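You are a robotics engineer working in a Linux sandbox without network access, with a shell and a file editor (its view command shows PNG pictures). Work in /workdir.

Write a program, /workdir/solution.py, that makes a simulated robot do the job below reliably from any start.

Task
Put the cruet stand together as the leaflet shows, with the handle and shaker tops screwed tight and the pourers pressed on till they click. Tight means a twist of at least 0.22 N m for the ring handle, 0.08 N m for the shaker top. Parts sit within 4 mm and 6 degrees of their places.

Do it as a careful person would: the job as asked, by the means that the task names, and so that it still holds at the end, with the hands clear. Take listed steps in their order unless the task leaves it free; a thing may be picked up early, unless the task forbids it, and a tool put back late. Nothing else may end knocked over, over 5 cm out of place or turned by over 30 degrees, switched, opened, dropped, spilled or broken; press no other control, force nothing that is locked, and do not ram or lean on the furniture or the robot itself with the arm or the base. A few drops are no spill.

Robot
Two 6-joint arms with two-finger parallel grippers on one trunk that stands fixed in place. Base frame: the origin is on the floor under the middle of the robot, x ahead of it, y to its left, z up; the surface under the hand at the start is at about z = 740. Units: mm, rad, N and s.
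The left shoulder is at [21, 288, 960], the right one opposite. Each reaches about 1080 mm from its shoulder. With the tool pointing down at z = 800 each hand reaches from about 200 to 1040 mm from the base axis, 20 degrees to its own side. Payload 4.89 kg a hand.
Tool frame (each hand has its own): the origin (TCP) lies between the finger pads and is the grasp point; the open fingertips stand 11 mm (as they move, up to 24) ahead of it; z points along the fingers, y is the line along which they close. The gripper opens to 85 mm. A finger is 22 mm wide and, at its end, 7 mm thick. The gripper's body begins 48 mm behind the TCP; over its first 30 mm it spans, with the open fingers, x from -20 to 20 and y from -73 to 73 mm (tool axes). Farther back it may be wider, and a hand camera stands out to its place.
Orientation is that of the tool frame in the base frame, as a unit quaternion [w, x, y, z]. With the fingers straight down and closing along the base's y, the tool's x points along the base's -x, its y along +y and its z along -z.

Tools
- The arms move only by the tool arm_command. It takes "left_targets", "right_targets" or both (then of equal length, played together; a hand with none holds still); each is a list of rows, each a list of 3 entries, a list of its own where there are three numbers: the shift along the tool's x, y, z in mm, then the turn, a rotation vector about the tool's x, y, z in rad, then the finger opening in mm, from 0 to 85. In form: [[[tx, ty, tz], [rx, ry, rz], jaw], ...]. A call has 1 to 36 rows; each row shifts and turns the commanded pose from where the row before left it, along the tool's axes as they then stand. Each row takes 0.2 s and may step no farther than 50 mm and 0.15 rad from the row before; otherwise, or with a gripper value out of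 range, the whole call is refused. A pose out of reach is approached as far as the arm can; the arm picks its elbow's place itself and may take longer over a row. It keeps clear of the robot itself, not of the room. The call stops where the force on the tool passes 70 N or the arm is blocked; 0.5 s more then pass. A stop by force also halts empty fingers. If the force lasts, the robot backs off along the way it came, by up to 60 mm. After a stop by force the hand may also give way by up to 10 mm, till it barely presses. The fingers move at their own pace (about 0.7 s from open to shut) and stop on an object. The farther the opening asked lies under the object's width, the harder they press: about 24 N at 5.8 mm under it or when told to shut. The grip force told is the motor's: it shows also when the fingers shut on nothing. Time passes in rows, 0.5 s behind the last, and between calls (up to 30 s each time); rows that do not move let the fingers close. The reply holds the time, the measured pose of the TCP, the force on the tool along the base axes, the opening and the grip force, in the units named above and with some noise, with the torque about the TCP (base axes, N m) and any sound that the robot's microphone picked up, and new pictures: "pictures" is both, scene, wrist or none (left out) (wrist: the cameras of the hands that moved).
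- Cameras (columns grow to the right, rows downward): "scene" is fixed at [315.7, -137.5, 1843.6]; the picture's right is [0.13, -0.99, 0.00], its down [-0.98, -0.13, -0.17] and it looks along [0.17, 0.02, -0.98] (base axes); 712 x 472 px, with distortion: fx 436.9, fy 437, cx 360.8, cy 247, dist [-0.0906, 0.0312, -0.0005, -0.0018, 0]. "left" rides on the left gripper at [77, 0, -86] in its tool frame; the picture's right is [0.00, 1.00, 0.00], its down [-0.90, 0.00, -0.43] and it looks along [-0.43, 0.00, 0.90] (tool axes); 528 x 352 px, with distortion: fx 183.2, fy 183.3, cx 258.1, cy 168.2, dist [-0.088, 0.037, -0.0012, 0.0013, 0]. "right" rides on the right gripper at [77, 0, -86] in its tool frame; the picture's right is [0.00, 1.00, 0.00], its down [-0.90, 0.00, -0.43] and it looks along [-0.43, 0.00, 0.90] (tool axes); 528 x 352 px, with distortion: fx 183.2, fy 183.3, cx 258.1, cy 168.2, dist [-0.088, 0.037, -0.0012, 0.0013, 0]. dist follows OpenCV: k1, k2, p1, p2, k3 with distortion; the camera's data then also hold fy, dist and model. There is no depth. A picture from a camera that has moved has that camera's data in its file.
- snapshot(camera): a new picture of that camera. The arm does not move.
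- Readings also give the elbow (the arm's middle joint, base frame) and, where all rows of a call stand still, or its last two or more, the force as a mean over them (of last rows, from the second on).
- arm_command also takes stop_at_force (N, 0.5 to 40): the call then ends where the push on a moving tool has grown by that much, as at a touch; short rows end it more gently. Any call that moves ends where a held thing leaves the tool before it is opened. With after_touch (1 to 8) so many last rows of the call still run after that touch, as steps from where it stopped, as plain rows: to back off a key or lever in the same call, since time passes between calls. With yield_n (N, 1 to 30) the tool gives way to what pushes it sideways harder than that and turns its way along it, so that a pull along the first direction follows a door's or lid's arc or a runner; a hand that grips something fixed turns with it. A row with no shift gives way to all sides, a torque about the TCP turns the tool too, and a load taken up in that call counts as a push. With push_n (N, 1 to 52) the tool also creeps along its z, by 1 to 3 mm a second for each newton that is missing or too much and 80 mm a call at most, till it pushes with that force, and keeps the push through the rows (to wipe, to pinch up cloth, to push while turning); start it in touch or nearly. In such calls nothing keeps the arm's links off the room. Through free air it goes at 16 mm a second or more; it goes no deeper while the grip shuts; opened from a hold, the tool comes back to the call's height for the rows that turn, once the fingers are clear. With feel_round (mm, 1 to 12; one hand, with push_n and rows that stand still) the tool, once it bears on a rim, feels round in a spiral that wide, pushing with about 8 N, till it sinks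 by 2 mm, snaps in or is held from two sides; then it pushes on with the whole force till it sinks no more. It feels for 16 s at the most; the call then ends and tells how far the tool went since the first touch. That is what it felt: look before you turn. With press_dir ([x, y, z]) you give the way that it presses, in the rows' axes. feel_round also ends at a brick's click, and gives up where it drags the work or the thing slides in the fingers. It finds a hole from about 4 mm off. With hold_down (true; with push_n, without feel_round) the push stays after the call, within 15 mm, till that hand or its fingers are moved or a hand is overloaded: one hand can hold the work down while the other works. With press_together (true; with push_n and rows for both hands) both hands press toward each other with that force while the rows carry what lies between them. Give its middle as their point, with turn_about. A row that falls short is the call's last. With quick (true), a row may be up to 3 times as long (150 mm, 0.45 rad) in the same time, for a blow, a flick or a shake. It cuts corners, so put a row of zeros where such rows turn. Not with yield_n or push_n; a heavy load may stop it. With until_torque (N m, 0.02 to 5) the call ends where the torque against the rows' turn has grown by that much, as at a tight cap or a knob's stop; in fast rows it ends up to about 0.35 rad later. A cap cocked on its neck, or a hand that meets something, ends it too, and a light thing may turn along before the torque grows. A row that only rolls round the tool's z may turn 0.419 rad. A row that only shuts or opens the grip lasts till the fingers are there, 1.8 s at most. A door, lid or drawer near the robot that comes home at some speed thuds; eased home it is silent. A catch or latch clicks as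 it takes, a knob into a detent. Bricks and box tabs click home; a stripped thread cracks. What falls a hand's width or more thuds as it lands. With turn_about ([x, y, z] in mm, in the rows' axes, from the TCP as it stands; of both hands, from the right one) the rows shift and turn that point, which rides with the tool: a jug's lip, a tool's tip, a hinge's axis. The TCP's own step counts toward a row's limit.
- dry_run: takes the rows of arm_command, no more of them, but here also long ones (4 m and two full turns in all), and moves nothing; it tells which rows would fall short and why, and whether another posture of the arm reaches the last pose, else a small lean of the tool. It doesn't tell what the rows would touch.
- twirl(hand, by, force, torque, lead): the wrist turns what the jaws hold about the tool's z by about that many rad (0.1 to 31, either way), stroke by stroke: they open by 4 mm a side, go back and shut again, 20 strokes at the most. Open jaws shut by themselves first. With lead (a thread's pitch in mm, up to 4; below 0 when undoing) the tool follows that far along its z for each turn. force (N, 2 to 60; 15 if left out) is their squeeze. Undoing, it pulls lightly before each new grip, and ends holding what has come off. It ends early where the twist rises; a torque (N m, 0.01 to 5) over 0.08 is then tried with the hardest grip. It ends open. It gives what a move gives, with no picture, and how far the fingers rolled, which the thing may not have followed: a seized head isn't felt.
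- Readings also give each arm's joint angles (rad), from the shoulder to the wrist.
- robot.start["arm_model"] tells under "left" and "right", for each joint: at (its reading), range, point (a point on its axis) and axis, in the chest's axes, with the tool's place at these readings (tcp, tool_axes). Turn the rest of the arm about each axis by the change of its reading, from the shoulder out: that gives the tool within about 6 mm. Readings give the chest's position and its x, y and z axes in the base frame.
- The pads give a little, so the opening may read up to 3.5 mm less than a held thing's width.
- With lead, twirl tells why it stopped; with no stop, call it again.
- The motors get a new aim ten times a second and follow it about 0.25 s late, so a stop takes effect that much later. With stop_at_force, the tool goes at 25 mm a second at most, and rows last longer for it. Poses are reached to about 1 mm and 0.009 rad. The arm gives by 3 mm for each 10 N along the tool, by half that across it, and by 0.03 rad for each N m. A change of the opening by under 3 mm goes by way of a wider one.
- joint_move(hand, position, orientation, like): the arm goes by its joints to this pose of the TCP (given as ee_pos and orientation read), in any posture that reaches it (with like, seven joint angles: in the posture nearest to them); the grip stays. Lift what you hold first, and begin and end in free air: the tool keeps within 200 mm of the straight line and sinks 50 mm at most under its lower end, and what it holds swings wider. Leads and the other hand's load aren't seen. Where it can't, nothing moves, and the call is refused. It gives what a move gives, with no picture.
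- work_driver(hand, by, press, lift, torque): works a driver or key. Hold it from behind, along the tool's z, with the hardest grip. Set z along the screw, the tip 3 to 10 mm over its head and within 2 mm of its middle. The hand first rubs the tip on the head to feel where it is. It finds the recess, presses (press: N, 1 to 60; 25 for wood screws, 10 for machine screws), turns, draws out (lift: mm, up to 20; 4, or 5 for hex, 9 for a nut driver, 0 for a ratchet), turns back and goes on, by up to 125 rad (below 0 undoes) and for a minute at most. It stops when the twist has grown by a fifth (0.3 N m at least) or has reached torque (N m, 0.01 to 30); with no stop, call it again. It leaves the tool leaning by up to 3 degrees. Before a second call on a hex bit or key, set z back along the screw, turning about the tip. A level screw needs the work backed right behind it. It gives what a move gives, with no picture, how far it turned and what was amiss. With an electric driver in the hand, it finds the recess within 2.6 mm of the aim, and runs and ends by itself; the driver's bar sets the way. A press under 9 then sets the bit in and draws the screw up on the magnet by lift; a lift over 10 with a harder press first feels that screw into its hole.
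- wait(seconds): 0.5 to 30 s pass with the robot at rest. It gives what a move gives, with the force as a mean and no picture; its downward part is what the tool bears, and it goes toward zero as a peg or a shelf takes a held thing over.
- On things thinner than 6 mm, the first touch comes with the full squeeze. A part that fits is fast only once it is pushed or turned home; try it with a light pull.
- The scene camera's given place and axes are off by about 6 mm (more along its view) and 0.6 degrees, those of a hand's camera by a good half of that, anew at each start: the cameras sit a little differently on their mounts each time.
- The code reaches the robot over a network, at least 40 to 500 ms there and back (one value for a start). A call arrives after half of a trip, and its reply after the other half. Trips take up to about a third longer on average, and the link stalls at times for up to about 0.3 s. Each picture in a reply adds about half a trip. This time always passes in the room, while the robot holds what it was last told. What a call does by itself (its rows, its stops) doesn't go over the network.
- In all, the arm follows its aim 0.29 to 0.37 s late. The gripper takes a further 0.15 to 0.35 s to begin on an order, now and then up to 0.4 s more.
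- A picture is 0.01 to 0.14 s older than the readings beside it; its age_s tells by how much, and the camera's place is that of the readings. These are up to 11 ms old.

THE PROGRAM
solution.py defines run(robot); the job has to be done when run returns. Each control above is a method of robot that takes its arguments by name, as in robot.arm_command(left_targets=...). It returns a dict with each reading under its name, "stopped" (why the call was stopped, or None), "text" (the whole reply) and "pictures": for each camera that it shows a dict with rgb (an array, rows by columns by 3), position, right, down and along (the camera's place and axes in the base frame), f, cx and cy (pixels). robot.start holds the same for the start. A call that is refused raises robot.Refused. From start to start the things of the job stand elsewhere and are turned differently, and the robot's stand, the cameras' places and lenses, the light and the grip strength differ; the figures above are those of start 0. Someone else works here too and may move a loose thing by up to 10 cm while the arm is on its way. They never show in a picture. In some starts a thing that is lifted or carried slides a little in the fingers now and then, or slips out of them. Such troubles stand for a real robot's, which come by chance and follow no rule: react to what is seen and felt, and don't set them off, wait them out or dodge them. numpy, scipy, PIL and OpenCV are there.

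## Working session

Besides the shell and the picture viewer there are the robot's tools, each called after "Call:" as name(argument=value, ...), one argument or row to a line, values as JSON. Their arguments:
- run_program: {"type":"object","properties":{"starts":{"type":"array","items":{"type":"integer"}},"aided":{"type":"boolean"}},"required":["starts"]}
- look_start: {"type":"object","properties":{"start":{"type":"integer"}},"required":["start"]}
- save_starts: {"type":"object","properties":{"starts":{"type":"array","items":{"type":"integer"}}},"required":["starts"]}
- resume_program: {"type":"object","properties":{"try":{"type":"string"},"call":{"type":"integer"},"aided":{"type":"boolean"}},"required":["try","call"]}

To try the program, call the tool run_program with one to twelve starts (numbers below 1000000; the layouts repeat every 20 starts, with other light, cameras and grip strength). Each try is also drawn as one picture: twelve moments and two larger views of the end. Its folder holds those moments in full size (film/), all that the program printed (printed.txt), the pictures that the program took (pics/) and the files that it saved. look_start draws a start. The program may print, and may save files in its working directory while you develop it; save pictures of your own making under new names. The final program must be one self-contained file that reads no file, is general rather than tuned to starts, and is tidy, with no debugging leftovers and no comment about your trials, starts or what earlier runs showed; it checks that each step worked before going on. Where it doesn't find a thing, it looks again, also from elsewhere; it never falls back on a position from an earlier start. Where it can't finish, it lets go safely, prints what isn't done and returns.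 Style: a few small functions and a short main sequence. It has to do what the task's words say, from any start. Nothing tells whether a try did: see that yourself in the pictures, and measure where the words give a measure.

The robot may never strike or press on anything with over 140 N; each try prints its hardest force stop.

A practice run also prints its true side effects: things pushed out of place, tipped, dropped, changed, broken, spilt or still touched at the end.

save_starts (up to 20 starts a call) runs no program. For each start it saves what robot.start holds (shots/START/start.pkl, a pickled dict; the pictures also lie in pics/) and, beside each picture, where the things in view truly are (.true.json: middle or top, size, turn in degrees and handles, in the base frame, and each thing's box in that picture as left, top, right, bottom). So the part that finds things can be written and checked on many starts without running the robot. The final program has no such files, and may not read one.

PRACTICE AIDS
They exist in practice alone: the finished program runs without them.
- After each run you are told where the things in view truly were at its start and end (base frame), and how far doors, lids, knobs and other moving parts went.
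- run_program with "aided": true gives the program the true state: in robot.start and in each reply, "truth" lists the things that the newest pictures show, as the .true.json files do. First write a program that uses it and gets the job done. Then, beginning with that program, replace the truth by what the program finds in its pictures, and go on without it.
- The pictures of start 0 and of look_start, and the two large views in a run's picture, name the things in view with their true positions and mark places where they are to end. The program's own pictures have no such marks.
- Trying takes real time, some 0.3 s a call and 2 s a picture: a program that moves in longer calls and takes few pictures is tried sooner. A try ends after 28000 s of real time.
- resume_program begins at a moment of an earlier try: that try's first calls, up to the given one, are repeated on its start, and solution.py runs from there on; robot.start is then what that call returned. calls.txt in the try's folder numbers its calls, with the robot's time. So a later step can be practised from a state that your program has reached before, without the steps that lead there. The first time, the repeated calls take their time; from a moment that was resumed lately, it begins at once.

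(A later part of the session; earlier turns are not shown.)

```bash
cd /workdir; cat src/80_job.py
```

```text
# --------------------------------------------------------------------------------- picking and placing

ROCKING = 0.55


def pick_up(room, part, plan):
    """Looks at a part from two sides and lifts it; False where it no longer lies as planned."""
    part.tried += (plan,)
    hand, planned = plan.hand, part.T @ plan.hold
    roll, rise = roll_of(planned, hand.sign), rise_clear(part, part.T, plan.hold)
    views = room.look_at_ends(hand, part) if 1 < lean_of(part.T) < 2.5 else []
    views.append(room.look(hand, part.middle, roll - np.copysign(1.5, roll), 80, part))
    hand.set_jaw(plan.opening)
    hand.travel(shifted(planned, Z * rise), room.obstacles(), 3)
    views.append(hand.view())
    if not room.make_sure(part, views):
        return False
    room.review(views, part.middle, 200)
    T = part.T @ plan.hold
    if length((T - planned)[:3, 3]) > 12 or angle_between(T, planned) > 0.25 \
            or risk(T, plan.opening, hand.sign, room.obstacles(), rise) == np.inf:
        return False
    hand.settle(shifted(T, Z * rise), 1.2)
    if hand.move(T, step=4, stop_at_force=8):
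        raise Trouble(f"the fingers met something on their way to the {part.name}")
    hand.settle(T, 1)
    hand.set_jaw(0)
    if abs(hand.opening - plan.grip.width) > 4:
        raise Trouble(f"the fingers closed to {hand.opening:.0f} mm on the {part.name}")
    miss = inverse(T) @ hand.T
    plan.hold = plan.hold @ pose(miss[:3, 3] * (X + Z), turn(turn_vector(miss[:3, :3]) * Y))
    hand.part, hand.plan = part, plan
    hand.move(shifted(hand.T, Z * rise), step=12)
    return True


def check_hold(room, hand, views, seat):
    """Notes where the views agree that the held part has slid along its axis or swung between the fingers,
    and then makes sure that the arm still has room to lower it to a seat."""
    part, plan, believed = hand.part, hand.plan, inverse(hand.plan.hold)
    if not hand.holds():
        raise Trouble(f"the {part.name} has left the fingers")
    views = [View(view.picture, np.eye(4), view.opening, hand.mount, hand.gain) for view in views]
    pads = pose(Z * 14, np.c_[np.cross(Y, believed[:3, 2]), Y, believed[:3, 2]])
    T = fit(part.shape, believed, views, (), (0.15, 0.3, 4, 0.002, 0.05, 0.002), (5, 3, 2, 1.3, 1), pads)
    gains = [merit(part, T, [view], ())[0] - merit(part, believed, [view], ())[0] for view in views]
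    slid = length((apply(plan.hold @ T, part.shape.points) - part.shape.points) * [1, 1, 0.65]).mean()
    if slid > 2 and min(gains) > 0.12 and np.mean(gains) > 0.24:
        print(f"The {part.name} has slid in the fingers.")
        plan.hold = inverse(T)
        arm = arm_balls(tool_at(hand, seat), hand.sign)
        if arm is None or least_gaps(room.obstacles(), arm).min() < 0:
            raise Trouble(f"the arm has no room to lower the {part.name} as it is now held")


def tool_at(hand, seat, height=0.0):
    """The pose of the tool when its part is at a height over a seat."""
    return seat @ pose(Z * height) @ spin(hand.plan.twist) @ hand.plan.attitude @ hand.plan.hold


def lower(hand, seat):
    """Lowers the held part by feel to its seat or its thread, feeling round where it lands on a rim."""
    part, up, high = hand.part, seat[:3, 2], np.inf
    goal, near = tool_at(hand, seat, part.thread), np.clip((part.entry - part.place[2]) / 3, 2, 5)
    for attempt in range(7):
        hand.move(shifted(goal, -4 * up), step=1.5, stop_at_force=10 if attempt else 6)
        before, high = high, (hand.T - goal)[:3, 3] @ up
        if high > 2 and before - high < 1:
            if high < near:
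                return
            hand.pause(2, push_n=8, feel_round=4, press_dir=list(-up @ hand.T[:3, :3]))
            high = (hand.T - goal)[:3, 3] @ up
            goal = shifted(hand.T, -high * up)
        if high < 2:
            return
    raise Trouble(f"the {part.name} does not go down to its place")


def let_go(hand, seat):
    """Opens the fingers and lifts them off the part."""
    part, plan = hand.part, hand.plan
    part.T, hand.part = standing(hand.T @ inverse(plan.attitude @ plan.hold), seat[:3, 3]) @ plan.attitude, None
    hand.set_jaw(plan.grip.release)
    hand.move(shifted(hand.T, Z * rise_clear(part, part.T, plan.hold)), step=12)


def set_down(room, hand, spot):
    """Lowers the held part onto a spot till something touches, and lets go."""
    hand.travel(tool_at(hand, spot, 90), room.obstacles(), 10)
    views = [hand.view()]
    hand.move(tool_at(hand, spot, 25), step=12)
    check_hold(room, hand, views + [hand.view()], spot)
    hand.move(tool_at(hand, spot, 15))
    with suppress(Trouble):
        hand.move(tool_at(hand, spot, -6), step=1.5, stop_at_force=4)
    part = hand.part
    let_go(hand, spot)
    part.T, part.tried = part.T if lean_of(part.T) > 1 else standing(part.T, spot[:3, 3]), ()


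def set_aside(room, part):
    """Stands a part on a free spot, or lets a squat one rock upright there, or else lays it there, on another
    spot each time. False where no hand can get at it."""
    leans = [0.0]
    if lean_of(part.T) > 1 and part.shape in SIDE_GRIPS:
        leans += [ROCKING] * (part.shape in (LID, TOP, POURER))
        leans += [lean_of(part.T) if 1.2 < lean_of(part.T) < 2.5 else np.pi / 2]
    for lean, spot in product(leans, islice(room.free_spots(part), part.moved % 5, part.moved % 5 + 4)):
        grips = GRIPS[part.shape] + (SIDE_GRIPS[part.shape] if lean else [])
        plan = plan_move(part, spot, room.hands, room.obstacles(part), 40, grips, lean)
        if plan:
            print(f"{'Laying' if lean > ROCKING else 'Standing'} the {part.name} on a free spot.")
            if pick_up(room, part, plan):
                set_down(room, plan.hand, spot)
                part.moved += 1
            return True
    return False


def resting_on(room, part):
    """A loose part that leans on a part or lies over it, if there is one."""
    above = (part.points[::3] + Z * np.arange(6, 100, 6)[:, None, None]).reshape(-1, 3)
    for other in room.loose(part):
        leans = 0.15 < lean_of(other.T) < 1.2 and other.middle[2] > part.middle[2] - 5 \
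            and other.shape.height > 2 * other.shape.girth and clearance([other], part.points).min() < 3
        if leans or clearance([other], above).min() < -1:
            return other
    return None


def make_way(room, part):
    """Sets aside a neighbour of a part that no hand can get at."""
    gaps = {other: clearance([other], part.points).min() for other in room.loose(part)}
    if not any(set_aside(room, other) for other in sorted(gaps, key=gaps.get) if gaps[other] < 45):
        raise Trouble(f"no hand can get at the {part.name}")


def put_in(room, part, plan):
    """Carries the held part over its place, makes sure of the stand and the hold, and lowers it."""
    hand, entry = plan.hand, part.entry - part.place[2]
    if part.shape is TOP:
        first, last = free_rolls(room, hand, part, plan.hold, plan.grip.release)
        plan.twist += roll_of(tool_at(hand, room.seat(part)), hand.sign) - first
    for _ in range(2):
        hand.travel(hand.lifted(tool_at(hand, room.seat(part), entry + 40), CRUISE), room.obstacles(), 4)
        views = [hand.view()]
        if merit(room.base, room.base.T, views, room.things(room.base))[0] > STILL_THERE:
            break
        room.measure_stand(hand)
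    seat = room.seat(part)
    hand.travel(tool_at(hand, seat, entry + 25), room.obstacles(), 4)
    check_hold(room, hand, views + [hand.view()], seat)
    if hand.move(tool_at(hand, seat, entry + 5), step=4, stop_at_force=8):
        raise Trouble(f"the {part.name} met something over its place")
    hand.settle(tool_at(hand, seat, entry + 5))
    hand.heard = ""
    lower(hand, seat)
    if part.shape is TOP:
        hand.twist(last - hand.roll, 0.14, push_n=5)
    if part.shape is POURER:
        press_pourer(hand)
    let_go(hand, seat)


# ------------------------------------------------------------------------------------------ fastening

ON_RING = grip_at(pose(Z * 30), 6, 0, 6)


def free_rolls(room, hand, part, hold, opening):
    """The longest range of the wrist's roll, up to half a turn, over which the hand is free at a part's place."""
    T, things = room.seat(part) @ hold, room.obstacles(part, room.parts.get(part.guide))
    best, first = (0.0, 0.0), None
    for roll in np.arange(-2.6, 2.61, 0.1):
        balls = placed_balls(rolled(T, roll, hand.sign), opening, hand.sign, 10)
        if balls is None or least_gaps(things, balls).min() < 2.5:
            first = None
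            continue
        first = roll if first is None else first
        if min(roll - first, np.pi) > best[1] - best[0]:
            best = (first, min(roll, first + np.pi))
    if best[1] - best[0] < 0.6:
        raise Trouble(f"there is no room to turn the {part.name}")
    return best


def reach_round(room, hand, T, opening):
    """Opens the fingers and takes them to a pose round a part on the stand."""
    if length((T - hand.T)[:3, 3]) > 10:
        hand.travel(shifted(T, Z * 40), room.obstacles())
        hand.set_jaw(opening)
        if hand.move(T, step=4, stop_at_force=8):
            raise Trouble("the fingers met something on their way down")
    else:
        hand.set_jaw(opening)
        hand.twist(roll_of(T, hand.sign) - hand.roll, 0.3)
    hand.settle(T, 1)


def close_on(hand, width, jaw=0):
    hand.set_jaw(jaw)
    if abs(hand.opening - max(width, jaw)) > 4.5:
        raise Trouble(f"the fingers closed to {hand.opening:.0f} mm instead of {width}")


def short_of(hand, T):
    """How far the wrist has still to roll to a pose on the ring, which is the same every half turn."""
    return wrap(2 * (roll_of(T, hand.sign) - hand.roll)) / 2


def twist_reaches(hand, torque, lined_up):
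    """Turns on in small steps; True once the twist has stayed over a torque, or over a third more than that
    while the hand is short of a pose."""
    felt = [0.0, 0.0]
    while hand.roll < 2.75 and len(felt) < 22:
        hand.twist(0.035, 1)
        felt.append(hand.moment[2])
        enough = torque * (4 / 3 if short_of(hand, lined_up) > 1.5 * DEG else 1)
        if np.mean(felt[-3:]) > enough or min(felt[-2:]) > enough + 0.04:
            return True
        if len(felt) > 7 and np.mean(felt[-5:]) < 0.05:
            break
    return False


def grip_ring(room, hand, part, jaw):
    """Closes the fingers flat on the handle's ring, with the wrist well back."""
    T = part.T @ ON_RING
    reach_round(room, hand, rolled(T, (roll_of(T, hand.sign) + 2.2) % np.pi - 2.2, hand.sign), 58)
    close_on(hand, 6, jaw)


def true_up(room, hand, part):
    """Feels for the start of the handle's thread. Where that is at the wrong heading, lifts the handle and presses
    it on anew, coming from behind, since the thread catches again only after a forward turn."""
    if not room.look_in_place(part):
        raise Trouble("the ring handle is not seen on its post")
    grip_ring(room, hand, part, 0)
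    hand.twist(-0.2, 0.04, until_torque=0.1)
    miss = short_of(hand, room.seat(part) @ spin(THREAD_START) @ ON_RING)
    roll = hand.roll + miss + np.pi * (hand.roll + miss < -2.3)
    if abs(miss) > 2 * DEG and not hand.move(shifted(hand.T, Z * 4), step=1, stop_at_force=10):
        for goal in (roll - 0.45, roll):
            hand.twist(goal - hand.roll, 0.1)
        hand.move(shifted(hand.T, -Z * 9), step=1, stop_at_force=8)
    part.T = standing(hand.T @ inverse(ON_RING), part.T[:3, 3])


def screw_handle(room, hand, part):
    """Turns the ring between the fingers like a key, half a turn at a time, and grips it to make it tight."""
    true_up(room, hand, part)
    for stroke in range(16):
        grip_ring(room, hand, part, 8 if stroke else 0)
        tight = hand.twist(2.0 - hand.roll, 0.14, until_torque=0.12, **({} if stroke else {"push_n": 6}))
        if tight:
            hand.set_jaw(0)
            tight = twist_reaches(hand, 0.29, room.seat(part) @ ON_RING)
        part.T = standing(hand.T @ inverse(ON_RING), part.T[:3, 3])
        if tight:
            hand.set_jaw(30)
            return hand.move(shifted(hand.T, Z * 50), step=12)
    raise Trouble("the ring handle does not get tight")


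def screw_top(room, hand, part):
    """Runs a top down its thread. The shaker then turns along, so the last turn is made pressing it on the base."""
    around = grip_at(pose(Z * 9), 35, 0, 4.5)
    first, last = free_rolls(room, hand, part, around, 44)
    for _ in range(int(11 / (last - first)) + 1):
        reach_round(room, hand, rolled(room.seat(part) @ around, first, hand.sign), 44)
        close_on(hand, 35)
        hand.twist(last - hand.roll, 0.14, push_n=7)
    hand.set_jaw(44)
    for _ in range(4):
        if press_and_turn(room, hand, part, 0.1):
            return
    raise Trouble(f"the {part.name} does not get tight")


def press_and_turn(room, hand, part, torque):
    """Presses the fingertips on a top's dome and turns; True once the twist has stayed over a torque."""
    dome = grip_at(pose(Z * 13), 22, 0, 0)
    T, felt = room.seat(part) @ dome, []
    first, last = free_rolls(room, hand, part, dome, 26)
    hand.move(shifted(hand.T, Z * (T[2, 3] + 12 - hand.T[2, 3])), step=12)
    hand.jaw = 22.0
    over = rolled(shifted(T, Z * 12), first, hand.sign)
    hand.move(over)
    hand.settle(over)
    hand.move(over @ pose(Z * 16), step=0.8, stop_at_force=4)
    for push in (15, 25, 25, 32) + (37,) * 8:
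        back = (np.r_[(T - hand.T)[:2, 3], 0] @ hand.T[:3, :3], swing(hand.T[:3, 2], T[:3, 2]) @ hand.T[:3, :3])
        hand.send([back] + [(STILL, Z * min(0.045, (last - first) / 50) * (push > 20))] * 5, push_n=push)
        felt += [hand.moment[2]] * (push > 30)
        tight = len(felt) > 3 and np.mean(felt[-5:]) > torque
        if tight or hand.opening > 28 or hand.roll > last - 0.22:
            break
    hand.move(shifted(hand.T, Z * 15), step=4)
    hand.move(shifted(hand.T, Z * 20))
    return tight


def press_pourer(hand):
    """Pushes the held pourer till it clicks."""
    for push in (6, 10, 14):
        if "snap" in hand.heard or "click" in hand.heard:
            return
        hand.pause(5, push_n=push, press_dir=list(-Z @ hand.T[:3, :3]))
    if "snap" not in hand.heard and "click" not in hand.heard:
        raise Trouble(f"the {hand.part.name} does not click")


# ---------------------------------------------------------------------------------------------- the job

def straight_plan(room, part):
    """The plan that takes a part straight to its place, or None."""
    if lean_of(part.T) > 0.18 and part.shape is not HANDLE:
        return None
    grips = [grip for grip in GRIPS[part.shape] if grip.straight or part.shape is not TOP]
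    return plan_move(part, room.seat(part), room.hands, room.obstacles(part), part.entry - part.place[2] + 15, grips,
                     twists=HEADINGS.get(part.shape, ANY_HEADING))


def plan_step(room, part):
    """A straight plan for a part, or None after something was done to make one possible.
    A part that no hand seems to get at is looked at closely before a neighbour is moved."""
    if part.T is None:
        room.find_again(part)
    for looked in (False, True):
        blocker = resting_on(room, part)
        if blocker and set_aside(room, blocker):
            return None
        plan = straight_plan(room, part)
        if plan or set_aside(room, part):
            return plan
        if not looked:
            hand = room.nearest_hand(part.middle)
            if not room.make_sure(part, [room.look(hand, part.middle, roll, 80, part) for roll in (-1, 1)]):
                return None
    return make_way(room, part)


def locate(room, part):
    """Finds a part that has gone astray; it may have come to rest in its place."""
    part.seated = False
    room.find_again(part)
    part.seated = room.in_place(part) and (part.tight or part.shape is not POURER)
    part.tight &= part.seated


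def verify(room, parts):
    """Measures the stand and looks for those of the parts that are not seen in their places."""
    for part in room.measure_stand(room.active, parts):
        print(f"The {part.name} is not seen in its place; looking for it.")
        locate(room, part)


def bring(room, part):
    """One attempt to bring a part to its place."""
    plan = plan_step(room, part)
    if plan and room.measured_by is not plan.hand:
        room.measure_stand(plan.hand)
    if plan and pick_up(room, part, plan):
        put_in(room, part, plan)
        part.seated, part.tight = True, part.shape is POURER
        verify(room, [part])


def fasten(room, part):
    hand = room.nearest_hand(part.middle)
    room.use(hand)
    if room.measured_by is not hand:
        room.measure_stand(hand)
    (screw_handle if part.shape is HANDLE else screw_top)(room, hand, part)
    part.tight = True
    if room.measure_stand(hand, [part]):
        part.tight = False
        raise Trouble(f"the {part.name} is tight but not down in its place")


def put_away(room, hand):
    """Sets the held part down on the first free spot that will take it, as planned or else just as it hangs."""
    part, plan = hand.part, hand.plan
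    hand.move(shifted(hand.T, Z * 20), step=5)
    spots = list(islice(room.free_spots(part), 6))
    for plan.attitude, spot in product((plan.attitude, hanging(part, plan.hold)), spots):
        cost, plan.twist = best_twist(plan, spot, room.obstacles(), 40)
        if cost < np.inf and hand.holds():
            with suppress(Trouble):
                return set_down(room, hand, spot)
    if hand.holds():
        raise Trouble(f"there is no place to set the {part.name} down")


def free_hand(room):
    """Sets down what the hand holds, or opens it and lifts it; gives the part that it has lost, if any."""
    hand = room.active
    hand.pause()
    if hand.holds():
        put_away(room, hand)
    lost, hand.part = hand.part, None
    if lost:
        lost.T = pose([*hand.T[:2, 3], TABLE])
    hand.set_jaw(min(85, hand.opening + 9))
    hand.move(shifted(hand.T, Z * 30), step=8)
    return lost


def recover(room, part):
    """Frees the hand after trouble, finds the part again and checks the stand."""
    lost, room.measured_by = free_hand(room), None
    if lost or not part.seated:
        locate(room, lost or part)
    verify(room, room.exposed() + [part] * part.seated)


def to_do(room):
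    return [part for part in room.parts.values() if not part.done]


def assemble(room):
    """Works on the first part that is not done, and tries again after trouble."""
    attempts, troubled = Counter(), None
    while to_do(room):
        part = to_do(room)[0]
        attempts[part] += 1
        if attempts[part] > 24:
            raise Trouble(f"the {part.name} could not be put in place")
        try:
            if troubled:
                recover(room, troubled)
                troubled = None
            else:
                (fasten if part.seated else bring)(room, part)
        except (Trouble, ValueError) as trouble:
            print(f"Trouble: {trouble}.")
            troubled = troubled or part
            attempts[part, str(trouble)] += 1
            if attempts[part, str(trouble)] > 3:
                raise
        if part.done:
            print(f"The {part.name} is in place.")


def run(robot):
    room = Room(robot)
    try:
        room.survey()
        assemble(room)
    except Exception as trouble:
        print(f"Giving up: {trouble}. Not done:", ", ".join(part.name for part in to_do(room)))
        with suppress(Trouble, robot.Refused):
            free_hand(room)
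    with suppress(Trouble):
        room.park(room.active)
```

```bash
cd /workdir; cat src/70_room.py; cat dev/ex16.py
```

```text
# --------------------------------------------------------------------------------------------- the room

@dataclass(eq=False)
class Part(Thing):
    """A part with its place in the stand, the height at which it first meets the stand when lowered,
    what guides it there, and how far it has then still to be screwed down."""
    place: tuple = (0, 0, 0)
    entry: float = 0.0
    guide: str = None
    thread: float = 0.0
    seated: bool = False
    tight: bool = False
    tried: tuple = ()
    moved: int = 0

    @property
    def done(self):
        return self.seated and (self.tight or not self.thread)

    def miss(self, off):
        """How far an offset from its place counts; a part may stand high on its thread till it is tight."""
        return length(off - Z * np.clip(off[2], 0, self.thread * (not self.tight)))


def leaflet_parts():
    """The parts in the order of the leaflet's steps."""
    def part(name, shape, colour, *rest):
        return Part(name, shape, colour, None, (), *rest)

    return [
        part("left coaster", COASTER, "cork", (-CRUET_X, BACK_Y, DECK), 23),
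        part("right coaster", COASTER, "cork", (CRUET_X, BACK_Y, DECK), 23),
        part("gallery", GALLERY, "steel", (0, 0, SHELF), 153),
        part("stem", STEM, "walnut", (0, BACK_Y, 58), 153),
        part("ring handle", HANDLE, "steel", (0, BACK_Y, 143), 153, None, 4),
        part("pot", POT, "yellow", (0, POT_Y, DECK), 56, "gallery"),
        part("liner", LINER, "blue", (0, POT_Y, 25), 74, "pot"),
        part("lid", LID, "yellow", (0, POT_Y, 81), 89, "liner"),
        part("salt shaker", SHAKER, "white", (-SHAKER_X, SHAKER_Y, DECK), 56, "gallery"),
        part("pepper shaker", SHAKER, "black", (SHAKER_X, SHAKER_Y, DECK), 56, "gallery"),
        part("salt top", TOP, "steel", (-SHAKER_X, SHAKER_Y, 82), 90, "salt shaker", 5),
        part("pepper top", TOP, "steel", (SHAKER_X, SHAKER_Y, 82), 90, "pepper shaker", 5),
        part("green cruet", CRUET, "green", (-CRUET_X, BACK_Y, 29), 56, "gallery"),
        part("red cruet", CRUET, "red", (CRUET_X, BACK_Y, 29), 56, "gallery"),
        part("green pourer", POURER, "green", (-CRUET_X, BACK_Y, 121), 131, "green cruet"),
        part("red pourer", POURER, "red", (CRUET_X, BACK_Y, 121), 131, "red cruet")]


# First looks of each hand: x, distance from the middle toward its own side, turn outward and pitch in degrees.
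SURVEY = [(460, 400, 0, -10), (460, 130, 0, -10), (620, 130, 20, -10), (620, 400, 0, -10), (780, 380, 40, 5),
          (780, 200, 0, 5), (740, 130, 70, 20), (740, 20, -40, 10), (720, 60, 0, 40)]
# Large and boldly coloured things are looked for first, so that their edges do not mislead later.
SEARCH_ORDER = [BASE, BOARD, GALLERY, CRUET, POT, LINER, SHAKER, LID, POURER, STEM, HANDLE, TOP, COASTER]
GONE, STILL_THERE, FOUND, SURE = 0.25, 0.4, 0.55, 0.8


class Room:
    """The hands, and what is known of the things."""

    def __init__(self, robot):
        self.hands = [Hand(robot, side) for side in ("left", "right")]
        self.base, self.boards = Thing("base", BASE, "marble"), [Thing("board", BOARD, "slate") for _ in range(2)]
        self.parts = {part.name: part for part in leaflet_parts()}
        self.leaflet, self.walls = Thing("leaflet", LEAFLET), [Thing("trunk", TRUNK, T=np.eye(4))]
        self.area = np.array([[250.0, -570], [1000, 620]])
        self.active = self.measured_by = None

    def things(self, *but):
        but += tuple(hand.part for hand in self.hands)
        return [thing for thing in (self.leaflet, *self.boards, self.base, *self.parts.values())
                if thing.T is not None and thing not in but]

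    def obstacles(self, *but):
        return self.walls + self.things(*but)

    def loose(self, *but):
        return [thing for thing in self.things(*but) if isinstance(thing, Part) and not thing.seated]

    def seat(self, part):
        """Where a part is to end, centred on what guides it."""
        T, guide = self.base.T @ pose(part.place), self.parts.get(part.guide)
        if guide and guide.seated:
            T[:2, 3] = apply(guide.T, np.subtract(part.place, guide.place))[:2]
        return T

    def in_place(self, part):
        return bool(part.miss((part.T - self.seat(part))[:3, 3]) < 3 and lean_of(part.T) < 0.06)

    def exposed(self):
        """The seated parts that nothing holds, so that a falling thing may knock them out of place."""
        return [part for part in self.parts.values() if part.seated
                and (part.shape is LID or part.shape is COASTER and not self.parts["gallery"].seated)]

    def load(self, *things):
        """The seated parts, where the base is among the things."""
        return [part for part in self.parts.values() if part.seated and self.base in things]

    def put(self, thing, T):
        for part in self.load(thing):
            part.T = T @ inverse(thing.T) @ part.T
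        thing.T = T

    def park(self, hand):
        y = np.clip(self.area[1, 1] - 230, 380, 520) if hand.sign > 0 else -480
        hand.travel(pose([420, y, 1090], DOWN), self.obstacles(), 10)

    def use(self, hand):
        """Gets the other hand out of the way."""
        if self.active not in (None, hand):
            self.park(self.active)
        self.active = hand
        for each in self.hands:
            each.shyness = 0.2 * (each is not hand)

    def nearest_hand(self, point):
        return min(self.hands, key=lambda hand: length(point - shoulder(hand.sign)) + 300 * hand.shyness)

    def look(self, hand, point, roll, height=80, target=None):
        """A view of a point from as near as is safe, with about a given roll of the wrist."""
        self.use(hand)
        inward, options = unit((shoulder(hand.sign) - point) * [1, 1, 0]), []
        for up, back, more in product(range(0, 240, 30), range(0, 200, 45), (0, -0.5, 0.5, -1, 1)):
            T = aimed(point + Z * (height + up) + inward * back, -Z, roll + more, hand.sign)
            x, y, z = apply(inverse(T), point) - hand.mount[:3, 3]
            if -0.1 * z < -x < z and abs(y) < z:
                sight = np.linspace(point, apply(T, hand.mount[:3, 3]), 50)
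                hidden = target is not None and clearance(self.things(target), sight, 1.0).min() < 0
                options.append((up + 0.8 * back + 50 * abs(more) + 120 * hidden, T))
        for _, T in sorted(options, key=lambda option: option[0]):
            balls = [hand.balls(T), placed_balls(T, 85, hand.sign), placed_balls(T, 25, hand.sign)]
            if balls[0] is not None and all(least_gaps(self.obstacles(), b).min() > gap
                                            for b, gap in zip(balls, (14 if hand.part else 4, 14, 2))):
                hand.travel(T, self.obstacles(), 10)
                hand.jaw = hand.jaw if hand.part else 85.0
                return hand.view()
        raise Trouble("there is no place to look from")

    def look_at_ends(self, hand, part):
        """Slanting views of the two ends of a part that lies."""
        views = []
        for along in np.outer([1, -1], unit(part.T[:3, 2] * (X + Y))):
            point = part.middle + along * (part.shape.height / 2 + 35)
            facing = pose(point, np.c_[along, np.cross(along, Z), -Z])
            with suppress(Trouble):
                views.append(self.look(hand, point, roll_of(facing, hand.sign)))
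        return views

    def first_looks(self, hand):
        """Flies a hand over its half of the table and calibrates its camera; gives the views and feature points."""
        self.use(hand)
        views = []
        for x, out, yaw, pitch in SURVEY:
            axes = turn(-Z * hand.sign * yaw * DEG) @ turn(-Y * pitch * DEG) @ DOWN
            hand.move(pose([x, 60 + hand.sign * out, 965], axes))
            views.append(hand.view())
        hand.move(pose([620, 60 + hand.sign * 150, 1010], DOWN))
        hand.mount, points = calibrate(views, hand.mount)
        hand.gain = colour_gain([View(view.picture, view.tool, view.opening, hand.mount) for view in views])
        return [View(view.picture, view.tool, view.opening, hand.mount, hand.gain) for view in views], points

    def survey(self):
        """Finds the table, the walls beside and behind it, the leaflet and all the things."""
        for hand in self.hands:
            hand.move(pose([420, hand.sign * 400, 1090], DOWN))
        views, points = zip(*map(self.first_looks, self.hands))
        self.map_out(sum(views, []), np.vstack(points))
        if self.missing():
            self.find(self.missing(), sum(views, []) + self.look_all_over(), self.area)
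        if self.base.T is None:
            raise Trouble("the base is not to be seen")

    def map_out(self, views, points):
        self.leaflet.T, self.area = find_leaflet(views, points), find_table(views)
        middle, size = self.area.mean(0), self.area[1] - self.area[0]
        self.walls += [Thing("table", Shape(Slab((*size + 10, 40))), "wood", pose([*middle, TABLE - 40])),
                       Thing("wall", Shape(Slab((2000, 200, 2000))), T=pose([800, self.area[1, 1] + 108, 0])),
                       Thing("wall", Shape(Slab((200, 2000, 2000))), T=pose([self.area[1, 0] + 108, 0, 0]))]
        self.find(self.missing(), views, self.area)

    def missing(self):
        return [thing for thing in (self.base, *self.boards, *self.parts.values()) if thing.T is None]

    def look_all_over(self):
        low, high = self.area[0] + 170, self.area[1] - 170
        views = []
        for row, y in enumerate(np.linspace(high[1], low[1], 4)):
            for x, roll in zip(np.linspace(low[0], high[0], 3)[::(-1) ** row], (1.2, 0, -1.2)):
                point = np.array([x, y, TABLE])
                with suppress(Trouble):
                    views.append(self.look(self.nearest_hand(point), point, roll, 230))
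        return views

    def find(self, wanted, views, area, levels=(TABLE,)):
        """Searches the views for the wanted things; True where all were found. Others keep the pose they had.
        A handle and a top look much alike, so one that is in doubt waits till the rest have been placed."""
        area = np.clip(area, self.area[0] + 18, self.area[1] - 18)
        fields, lost = {view: view.field for view in views}, sorted(wanted, key=lambda t: SEARCH_ORDER.index(t.shape))
        explain(fields, self.things(*lost, *self.load(*lost)))
        queue = [(thing, SURE if thing.shape in (HANDLE, TOP) and thing is not lost[-1] else FOUND) for thing in lost]
        for thing, least in queue:
            worth, T, others = 0.0, None, self.things(*lost, *self.load(*lost))
            for level in levels:
                if worth < SURE:
                    found = search(laden(thing, self.load(thing)), views, others, fields, area, level)
                    worth, T = found if found[0] > worth else (worth, T)
            if worth > least:
                self.put(thing, self.rested(thing, T, nearest_views(views, apply(T, thing.shape.middle), 5)))
                lost.remove(thing)
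                explain(fields, [thing, *self.load(thing)])
            elif least > FOUND:
                queue.append((thing, FOUND))
        return not lost

    def find_again(self, thing):
        """Looks for a thing round the place where it last was, and then all over the table.
        A part that is nowhere else may stand in its place, where it is harder to make out."""
        if thing.T is not None:
            point = np.array([*thing.middle[:2], TABLE])
            hand = self.active if self.active.part else self.nearest_hand(point)
            views = [self.look(hand, point, roll, 200) for roll in (-2.1, 0, 2.1)]
            if self.review(views, point, 350, thing):
                return
        if not (self.review(self.look_all_over(), np.array([*self.area.mean(0), TABLE]), 900, thing)
                or isinstance(thing, Part) and self.look_in_place(thing)):
            raise Trouble(f"the {thing.name} is not to be found")

    def review(self, views, point, radius, wanted=None):
        """Checks the things round a point and searches for those that have moved; True where the wanted is found."""
        lost, before = [wanted] * (wanted is not None), wanted and wanted.T
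        for thing in [self.base, *self.loose()]:
            near = nearest_views(views, thing.middle, 3)
            if thing is not wanted and near and length(thing.middle - point) < radius:
                worth, count = merit(thing, thing.T, near, self.things(thing))
                if count > 50 and worth < STILL_THERE and not self.confirm(thing, near) and worth < GONE:
                    lost.append(thing)
        if self.base in lost:
            self.measured_by = None
        if lost:
            levels = TABLE + np.unique([0, DECK, SHELF, wanted.place[2]] if isinstance(wanted, Part) else [0])
            self.find(lost, views, point[:2] + np.array([[-1], [1]]) * (radius + 110), levels)
        return wanted is not None and wanted.T is not before

    def rested(self, thing, T, views):
        """Puts a fitted pose the right way round, straight where it nearly is, and on what lies just under it."""
        T = right_way_round(thing, T, views, self.things(thing))
        if thing.shape in (GALLERY, COASTER):
            flat = laid_flat(thing.shape, T, [board for board in self.boards if board.T is not None])
            off = apply(flat, thing.shape.points) - apply(T, thing.shape.points)
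            if length(off - Z * np.clip(off[:, 2].min(), 0, 5)).mean() < 3.5:
                return flat
        if thing.shape is GALLERY:
            return T
        if lean_of(T) < 0.11:
            T = fit(thing.shape, upright(T, thing.shape.middle), views, self.things(thing), (2, 2, 2, 0, 0, 0.02),
                    (1.3, 1, 0.7))
        elif thing.shape is HANDLE and lean_of(T) > 1:
            T = T @ spin(np.arctan(-T[2, 0] / T[2, 1]))
            T = fit(HANDLE, T, views, self.things(thing), (3, 3, 3, 0.03, 0.1, 0.01), frame=T)
        ground = [other for other in self.obstacles(thing)
                  if other.colour == "wood" or other.shape is BOARD is not thing.shape]
        gap = clearance(ground, apply(T, thing.shape.points)).min()
        return shifted(T, -Z * gap) if gap < 4.5 else T

    def confirm(self, thing, views):
        """Fits a thing to fresh views; False where they, or the last of them, do not show it near its pose."""
        others = self.things(thing)
        slack = (4, 4, 0.5, 0, 0, 0.05) if thing is self.base else (4, 4, 3, 0.1, 0.1, 0.05)
        T = fit(thing.shape, thing.T, views, others, slack)
        latest, count = merit(thing, T, views[-1:], others)
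        if merit(thing, T, views, others)[0] < STILL_THERE or count > 40 and latest < STILL_THERE / 2:
            return False
        self.put(thing, self.rested(thing, T, views))
        return True

    def make_sure(self, part, views):
        """Confirms a part in close views, searching them afresh where they leave a doubt.
        Where they do not show it, gives False and looks for it elsewhere."""
        if self.confirm(part, views) and merit(part, part.T, views, self.things(part))[0] > SURE:
            return True
        self.find([part], views, part.middle[:2] + np.array([[-45], [45]]))
        if self.confirm(part, views):
            return True
        print(f"The {part.name} is not where it was seen; looking for it.")
        part.refuted += (part.middle,)
        self.find_again(part)
        return False

    def measure_stand(self, hand, fresh=()):
        """Measures the stand and the seated parts from two sides; gives the fresh parts that are not in place."""
        for _ in range(3):
            views = [self.look(hand, apply(self.base.T, DECK * Z), roll, 140)
                     for roll in sorted((-1.5, 1.5), key=lambda roll: abs(roll - hand.roll))]
            if self.confirm(self.base, views):
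                break
            self.find_again(self.base)
        else:
            raise Trouble("the base is not to be seen")
        self.measured_by = hand
        guides = [part.guide for part in self.parts.values() if not part.seated]
        watched = [part for part in self.parts.values() if part in fresh or part.seated and part.name in guides]
        doubted = [part for part in watched if not self.seen_in_place(part, views) and part in fresh]
        return [part for part in doubted if not self.look_in_place(part)]

    def look_in_place(self, part):
        """Whether close looks from three sides show a part in its place."""
        point = apply(self.seat(part), part.shape.middle)
        return self.seen_in_place(part, [self.look(self.active, point, roll) for roll in (-2, 0, 2)])

    def seen_in_place(self, part, views):
        """Whether the views show a part in its place rather than near it or not at all; notes its play."""
        def worth(T):
            return merit(part, T, views, others)[0] - 0.04 * part.miss(T[:3, 3] - seat)

        others, seat = self.things(part), self.seat(part)[:3, 3]
        base = fit(BASE, self.base.T, views, self.things(self.base), (0, 0, 3, 0, 0, 0), (1.3, 1))
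        seat[2] += base[2, 3] - self.base.T[2, 3]
        T, turning = standing(part.T if part.tight else self.base.T, seat), part.shape is HANDLE and not part.tight
        if turning:
            T = max((T @ spin(angle) for angle in np.arange(18) * np.pi / 18), key=worth)
        slack = (3, 3, 3, 0, 0, 0.05 if turning else 0.01)
        T = max(T, *(fit(part.shape, T, views, others, slack, r) for r in ((1.3, 1), (4, 3, 2, 1.3, 1))), key=worth)
        if part.miss(T[:3, 3] - seat) > 4 or worth(T) < (0.8 * STILL_THERE if part.shape is SHAKER else FOUND):
            return False
        play = (T[:3, 3] - seat) * (X + Y)
        part.T = pose(self.seat(part)[:3, 3] + play * np.interp(length(play), [1.2, 3], [0.8, 0]), T[:3, :3])
        return True

    def free_spots(self, part):
        """Flat, free places to stand a part on, the handiest first and well apart."""
        grid = floor_grid(self.area[0] + 110, self.area[1] - 110, 20, TABLE).reshape(-1, 3)
        t, radius = np.arange(16) * np.pi / 8, max(part.shape.girth, part.shape.height / 2)
        rim = grid[:, None] + np.c_[np.cos(t), np.sin(t), 0 * t] * (radius + 12) + 4 * Z
        on = clearance([board for board in self.boards if board.T is not None], rim) < 0
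        grid[on.all(1), 2] += MAT
        others = [thing for thing in self.things(part) if thing.shape is not BOARD]
        room = clearance(others, grid + 10 * Z, 200.0) - radius
        cost = 0.3 * length(grid - part.middle) + length(grid - [560, self.base.T[1, 3], TABLE]) \
            - 4 * np.minimum(room, 90)
        cost[(on.any(1) & ~on.all(1)) | (room < 30)] = np.inf
        while np.isfinite(cost.min()):
            spot = grid[cost.argmin()]
            cost[length(grid - spot) < 110] = np.inf
            yield pose(spot)


def run(robot):
    rng = np.random.default_rng(1)
    room = Room(robot)
    room.walls += [Thing("table", Shape(Slab((770, 1200, 40))), "wood", pose([605, 80, TABLE - 40]))]
    for hand in room.hands: hand.move(pose([420, hand.sign * 400, 1090], DOWN))
    for hand in room.hands:
        s, side = hand.sign, hand.side
        other = room.hands[s > 0]; other.move(pose([420, -480 if s > 0 else 440, 1090], DOWN))
        hand.move(aimed([520, 0, 930] + Y * s * 100, -Z, 0, s)); n = bad = 0
        real = hand.T; got = []
        hand.move = lambda *g, **k: got.append(g); hand.settle = lambda *a: None
        while n < 170:
            tilt, a = rng.choice([0, 12, 25, 45, 60]) * DEG, rng.uniform(0, 7)
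            way = np.array([np.sin(tilt) * np.cos(a), np.sin(tilt) * np.sin(a), -np.cos(tilt)])
            T = aimed(np.array([rng.uniform(250, 520), rng.uniform(-430, 560), rng.uniform(775, 900)]), way, rng.uniform(-2.8, 2.8), s)
            if risk(T, 85, s, room.walls, 60) == np.inf: continue
            n += 1; got.clear()
            try: hand.travel(T, room.walls)
            except Trouble: print(side, 'no way', T[:3, 3].round(), way.round(2)); continue
            poses = [real]
            for g in got[0]: poses += path(poses[-1], g, s, 90)
            poses = poses[::len(poses) // 34 + 1] + poses[-1:]
            rows = [[list(D[:3, 3]), list(turn_vector(D[:3, :3])), 85] for D in (inverse(a) @ b for a, b in zip(poses, poses[1:]))]
            r = robot.dry_run(**{side + '_targets': rows})
            if 'every row is in reach' not in r['text']:
                bad += 1; b = arm_balls(T, s)
                print(side, T[:3, 3].round(), way.round(2), 'roll %.1f' % roll_of(T, s), 'wrist', b[0, :3].round(), 'reach %.0f' % length(b[4, :3] - shoulder(s)), len(rows), r['text'][:170].replace('\n', ' '))
        print(side, bad, 'of', n)
        del hand.move, hand.settle
```

```bash
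cd /workdir; cat src/50_plan.py
```

```text
# ----------------------------------------------------------------------------------------------- grips

@dataclass
class Grip:
    """A way to hold a part: the tool's pose in the part's frame, the width held, how much it is disliked,
    in how many even turns about the part's axis it can be had, and how much wider the fingers open to let go."""
    T: np.ndarray
    width: float
    cost: float = 0.0
    spins: int = 24
    spare: float = 9.0

    @property
    def release(self):
        return self.width + self.spare

    @property
    def straight(self):
        return self.T[2, 2] < -0.999


def grip_at(frame, width, tilt, depth):
    """Holds the frame's origin this deep behind the fingertips, tilted about the line of closing."""
    return frame @ pose(axes=turn(Y * tilt * DEG) @ DOWN) @ pose(Z * (depth - tip_reach(width)))


def band_grips(width, top, heights, tilts=(0, 12, 25, 45, 60, 72), spins=24):
    """Grips across a round band that ends at a height, with the lowest corner of the fingers at given heights."""
    grips = []
    for (rank, height), tilt in product(enumerate(heights), sorted({s * t for t in tilts for s in (-1, 1)})):
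        cos, sin = np.cos(tilt * DEG), max(abs(np.sin(tilt * DEG)), 1e-6)
        for depth in (8, 4)[:1 + (abs(tilt) > 30)]:
            middle = height + depth * cos + 11 * sin
            held = min(top, middle + min(27 / cos, 11 / sin)) - middle + min(depth / cos, 11 / sin)
            if held > 4:
                cost = abs(tilt) / 50 + 5 / held + 0.1 * rank + 0.2 * (depth < 8)
                grips.append(Grip(grip_at(pose(Z * middle), width, tilt, depth), width, cost, spins))
    return grips


def side_grips(width, height, cost=0.0):
    """Grips for a part that lies or is upside down, which serve only to lay it elsewhere."""
    return [Grip(grip_at(pose(Z * height), width, side * tilt, depth), width, cost + 0.3 * (depth < 7))
            for tilt in (90, 110, 135, 150) for side in (-1, 1) for depth in (7, 3)]


def end_grips(shape):
    """Grips from end to end of a part that lies against something."""
    frame = pose(shape.middle, turn(X * np.pi / 2))
    return [Grip(grip_at(frame, shape.height, 0, depth), shape.height, 2.5 - depth / 5) for depth in (5, 0, -4)]


def gallery_grips():
    """One finger in the pot's ring and one in a cruet's, so that each bears on its ring with both edges."""
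    grips = []
    for side, flip, tilt in product((-1, 1), (0, np.pi), (0, -6, 6, -12, 12, -16, 16)):
        along = unit(np.array([side * CRUET_X, BACK_Y - POT_Y, 0]))
        frame = pose([0, POT_Y, 6.5] + 36.3 * along, np.c_[np.cross(along, Z), along, Z]) @ spin(flip)
        grips.append(Grip(grip_at(frame, 34, tilt, 5.5 - abs(tilt) / 6.5), 34, abs(tilt) / 25, 1))
    return grips


def foot_grips(*ways):
    """Grips across the foot of a handle that lies on its ring, each given by its tilt, height and depth."""
    across = spin(np.pi / 2)
    return [Grip(grip_at(pose(Z * height) @ across, 24, side * tilt, depth - less), 24, 1.5 + less / 4, 2, 32)
            for tilt, height, depth in ways for side in (-1, 1) for less in (0, 3)]


GRIPS = {
    COASTER: band_grips(53, 9, [1.4, 3.2], (0, 8)), GALLERY: gallery_grips(), STEM: band_grips(18, 85, [62, 35]),
    HANDLE: band_grips(24, 11, [1.2], (0, 12, 25), 2) + foot_grips((50, 0, 4), (60, 1.5, 5), (70, 2.5, 6.5))
    + [Grip(grip_at(pose(Z * 34), 6, tilt, 11), 6, 2.5 + abs(tilt) / 50, 2) for tilt in (0, -25, 25)],
    POT: band_grips(42, 54, [39, 15]), LINER: band_grips(33, 64, [52, 22]),
    LID: band_grips(14, 28, [18], (0, 12)) + band_grips(42, 12, [1.2], (12, 25, 45, 60, 72)),
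    SHAKER: band_grips(34, 62, [42, 22]), TOP: band_grips(35, 11, [1.2]), CRUET: band_grips(46, 60, [42, 32]),
    POURER: band_grips(27, 14, [1.2])}
SIDE_GRIPS = {
    STEM: side_grips(18, 42), HANDLE: foot_grips((88, 3, 8.5), (103, 3, 7.5), (120, 2, 5), (135, 4, 3)),
    POT: side_grips(42, 20) + end_grips(POT), LINER: side_grips(33, 25) + end_grips(LINER), LID: side_grips(42, 5),
    SHAKER: side_grips(34, 25) + end_grips(SHAKER), TOP: side_grips(35, 5), POURER: side_grips(27, 7),
    CRUET: side_grips(46, 35) + side_grips(46, 14, 0.6)}

# The handle is tight four turns and 26 degrees from the start of its thread, which lies 3 degrees behind the heading
# at which it is lowered. Its ring is then to be in line with the base.
THREAD_START = 26 * DEG
ANY_HEADING = np.arange(24) * np.pi / 12
HEADINGS = {GALLERY: [0.0], HANDLE: THREAD_START - 3 * DEG + np.array([0, np.pi])}


def least_gaps(things, balls):
    """For each thing, its least gap to any of the balls, up to 20."""
    points, radii = np.asfortranarray(balls[:, :3]), balls[:, 3].copy()
    low, high = (points - radii[:, None]).min(0) - 20, (points + radii[:, None]).max(0) + 20
    return np.array([(clearance([thing], points, radii + 20) - radii).min() for thing in things
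                     if (thing.bounds[0] < high).all() and (thing.bounds[1] > low).all()] + [20])


def placed_balls(T, opening, sign, rise=0.0):
    """The balls of hand and arm as the hand goes straight up from a pose, or None where that is out of reach."""
    arm = [arm_balls(shifted(T, Z * z), sign) for z in (0, rise)]
    if arm[0] is None or arm[1] is None:
        return None
    balls = np.vstack(hand_balls(round(opening)))
    balls = np.c_[apply(T, balls[:, :3]), balls[:, 3] + 2 * (balls[:, 3] > 6)]
    return np.vstack([balls + [0, 0, z, 0] for z in np.arange(0, rise + 60 if rise else 1, 14)] + arm)


def risk(T, opening, sign, things, rise=0.0):
    """How near hand and arm come to the things: infinite where they would touch one or do not reach."""
    balls = placed_balls(T, opening, sign, rise)
    if balls is None or (balls[:, 2] - balls[:, 3]).min() < TABLE:
        return np.inf
    gaps = least_gaps(things, balls)
    return np.inf if gaps.min() < 0.3 else np.exp(-gaps / 4).sum()


def rise_clear(part, T, hold):
    """How far a hand must go up from holding a part at a pose for its fingertips to be over the part."""
    return apply(T, part.shape.points)[:, 2].max() - apply(T @ hold, 24 * Z)[2] + 20


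@dataclass
class Plan:
    """Which hand takes a part, how, how far open, and in what attitude and at what heading it sets it down."""
    hand: object
    grip: Grip
    hold: np.ndarray
    opening: float
    attitude: np.ndarray
    twist: float = 0.0


def strain(T, sign):
    """A dislike for poses at the end of the arm's reach or of the wrist's roll."""
    return (length((apply(T, -242 * Z) - shoulder(sign))[:2]) / 900) ** 4 + 0.02 * roll_of(T, sign) ** 2


def grounded(T, grip, sign, things):
    """Whether the closed fingers would bear on the table, a board or the base."""
    ground = [thing for thing in things if thing.colour in ("wood", "slate", "marble")]
    return risk(T, grip.width, sign, ground) == np.inf


def best_pick(part, grip, sign, things):
    """The cost, the hold and the opening of the safest way to take a part with a grip."""
    options = [(np.inf, None, None)]
    level = np.arctan2(part.T[2, 1], part.T[2, 0]) if grip.spins > 2 else 0.0
    for angle in level + np.linspace(0, 2 * np.pi, grip.spins, endpoint=False):
        hold = spin(angle) @ grip.T
        T = part.T @ hold
        if T[2, 2] < -0.45 and not grounded(T, grip, sign, things):
            for opening in (min(85, grip.width + 16), grip.width + 9):
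                cost = risk(T, opening, sign, things + [part], rise_clear(part, part.T, hold))
                options.append((cost + strain(T, sign), hold, opening))
                if cost < 1.5:
                    break
    return min(options, key=lambda option: option[0])


def laid(part, hold, lean):
    """The pose over a spot in which a held part touches the table at a lean, with the fingers level."""
    about = hold[:3, 1] if abs(hold[2, 1]) < 0.5 else hold[:3, 0]
    axes = min((turn(about * side * lean) for side in (-1, 1)), key=lambda axes: axes[2] @ hold[:3, 2])
    return pose([*-(axes @ part.shape.middle)[:2], -(part.shape.points @ axes[2]).min()], axes)


def hanging(part, hold):
    """The pose over a spot in which a held part or the fingertips touch the table, with the tool straight down."""
    axes = DOWN @ hold[:3, :3].T
    low = np.vstack([part.shape.points, apply(hold, 26 * Z)])
    return pose([*-(axes @ part.shape.middle)[:2], -(low @ axes[2]).min()], axes)


def best_twist(plan, seat, things, drop, twists=ANY_HEADING):
    """The cost and the heading of the safest way to lower a part by some way to a seat, best from high over it."""
    options = [(np.inf, 0.0)]
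    for twist in twists:
        T, sign = seat @ spin(twist) @ plan.attitude @ plan.hold, plan.hand.sign
        if not grounded(T, plan.grip, sign, things):
            cramped = arm_balls(shifted(T, Z * (TABLE + CRUISE + 10 - seat[2, 3])), sign) is None
            options.append((risk(T, plan.grip.release, sign, things, drop) + strain(T, sign) + 1.5 * cramped, twist))
    return min(options)


def plan_move(part, seat, hands, things, drop, grips, lean=0.0, twists=ANY_HEADING):
    """The best plan to put a part on a seat at a lean, with one of the grips and at one of the headings, or None."""
    best, least = None, np.inf
    for grip, hand in product(sorted(grips, key=lambda grip: grip.cost), hands):
        cost = grip.cost + hand.shyness + 0.3 * sum((old.hand is hand) + (old.grip is grip) for old in part.tried)
        if cost + 0.8 < least:
            picking, hold, opening = best_pick(part, grip, hand.sign, things)
            if cost + picking + 0.3 < least:
                plan = Plan(hand, grip, hold, opening, laid(part, hold, lean) if lean else np.eye(4))
                placing, plan.twist = best_twist(plan, seat, things, drop, twists)
                if cost + picking + placing < least:
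                    best, least = plan, cost + picking + placing
    return best
```

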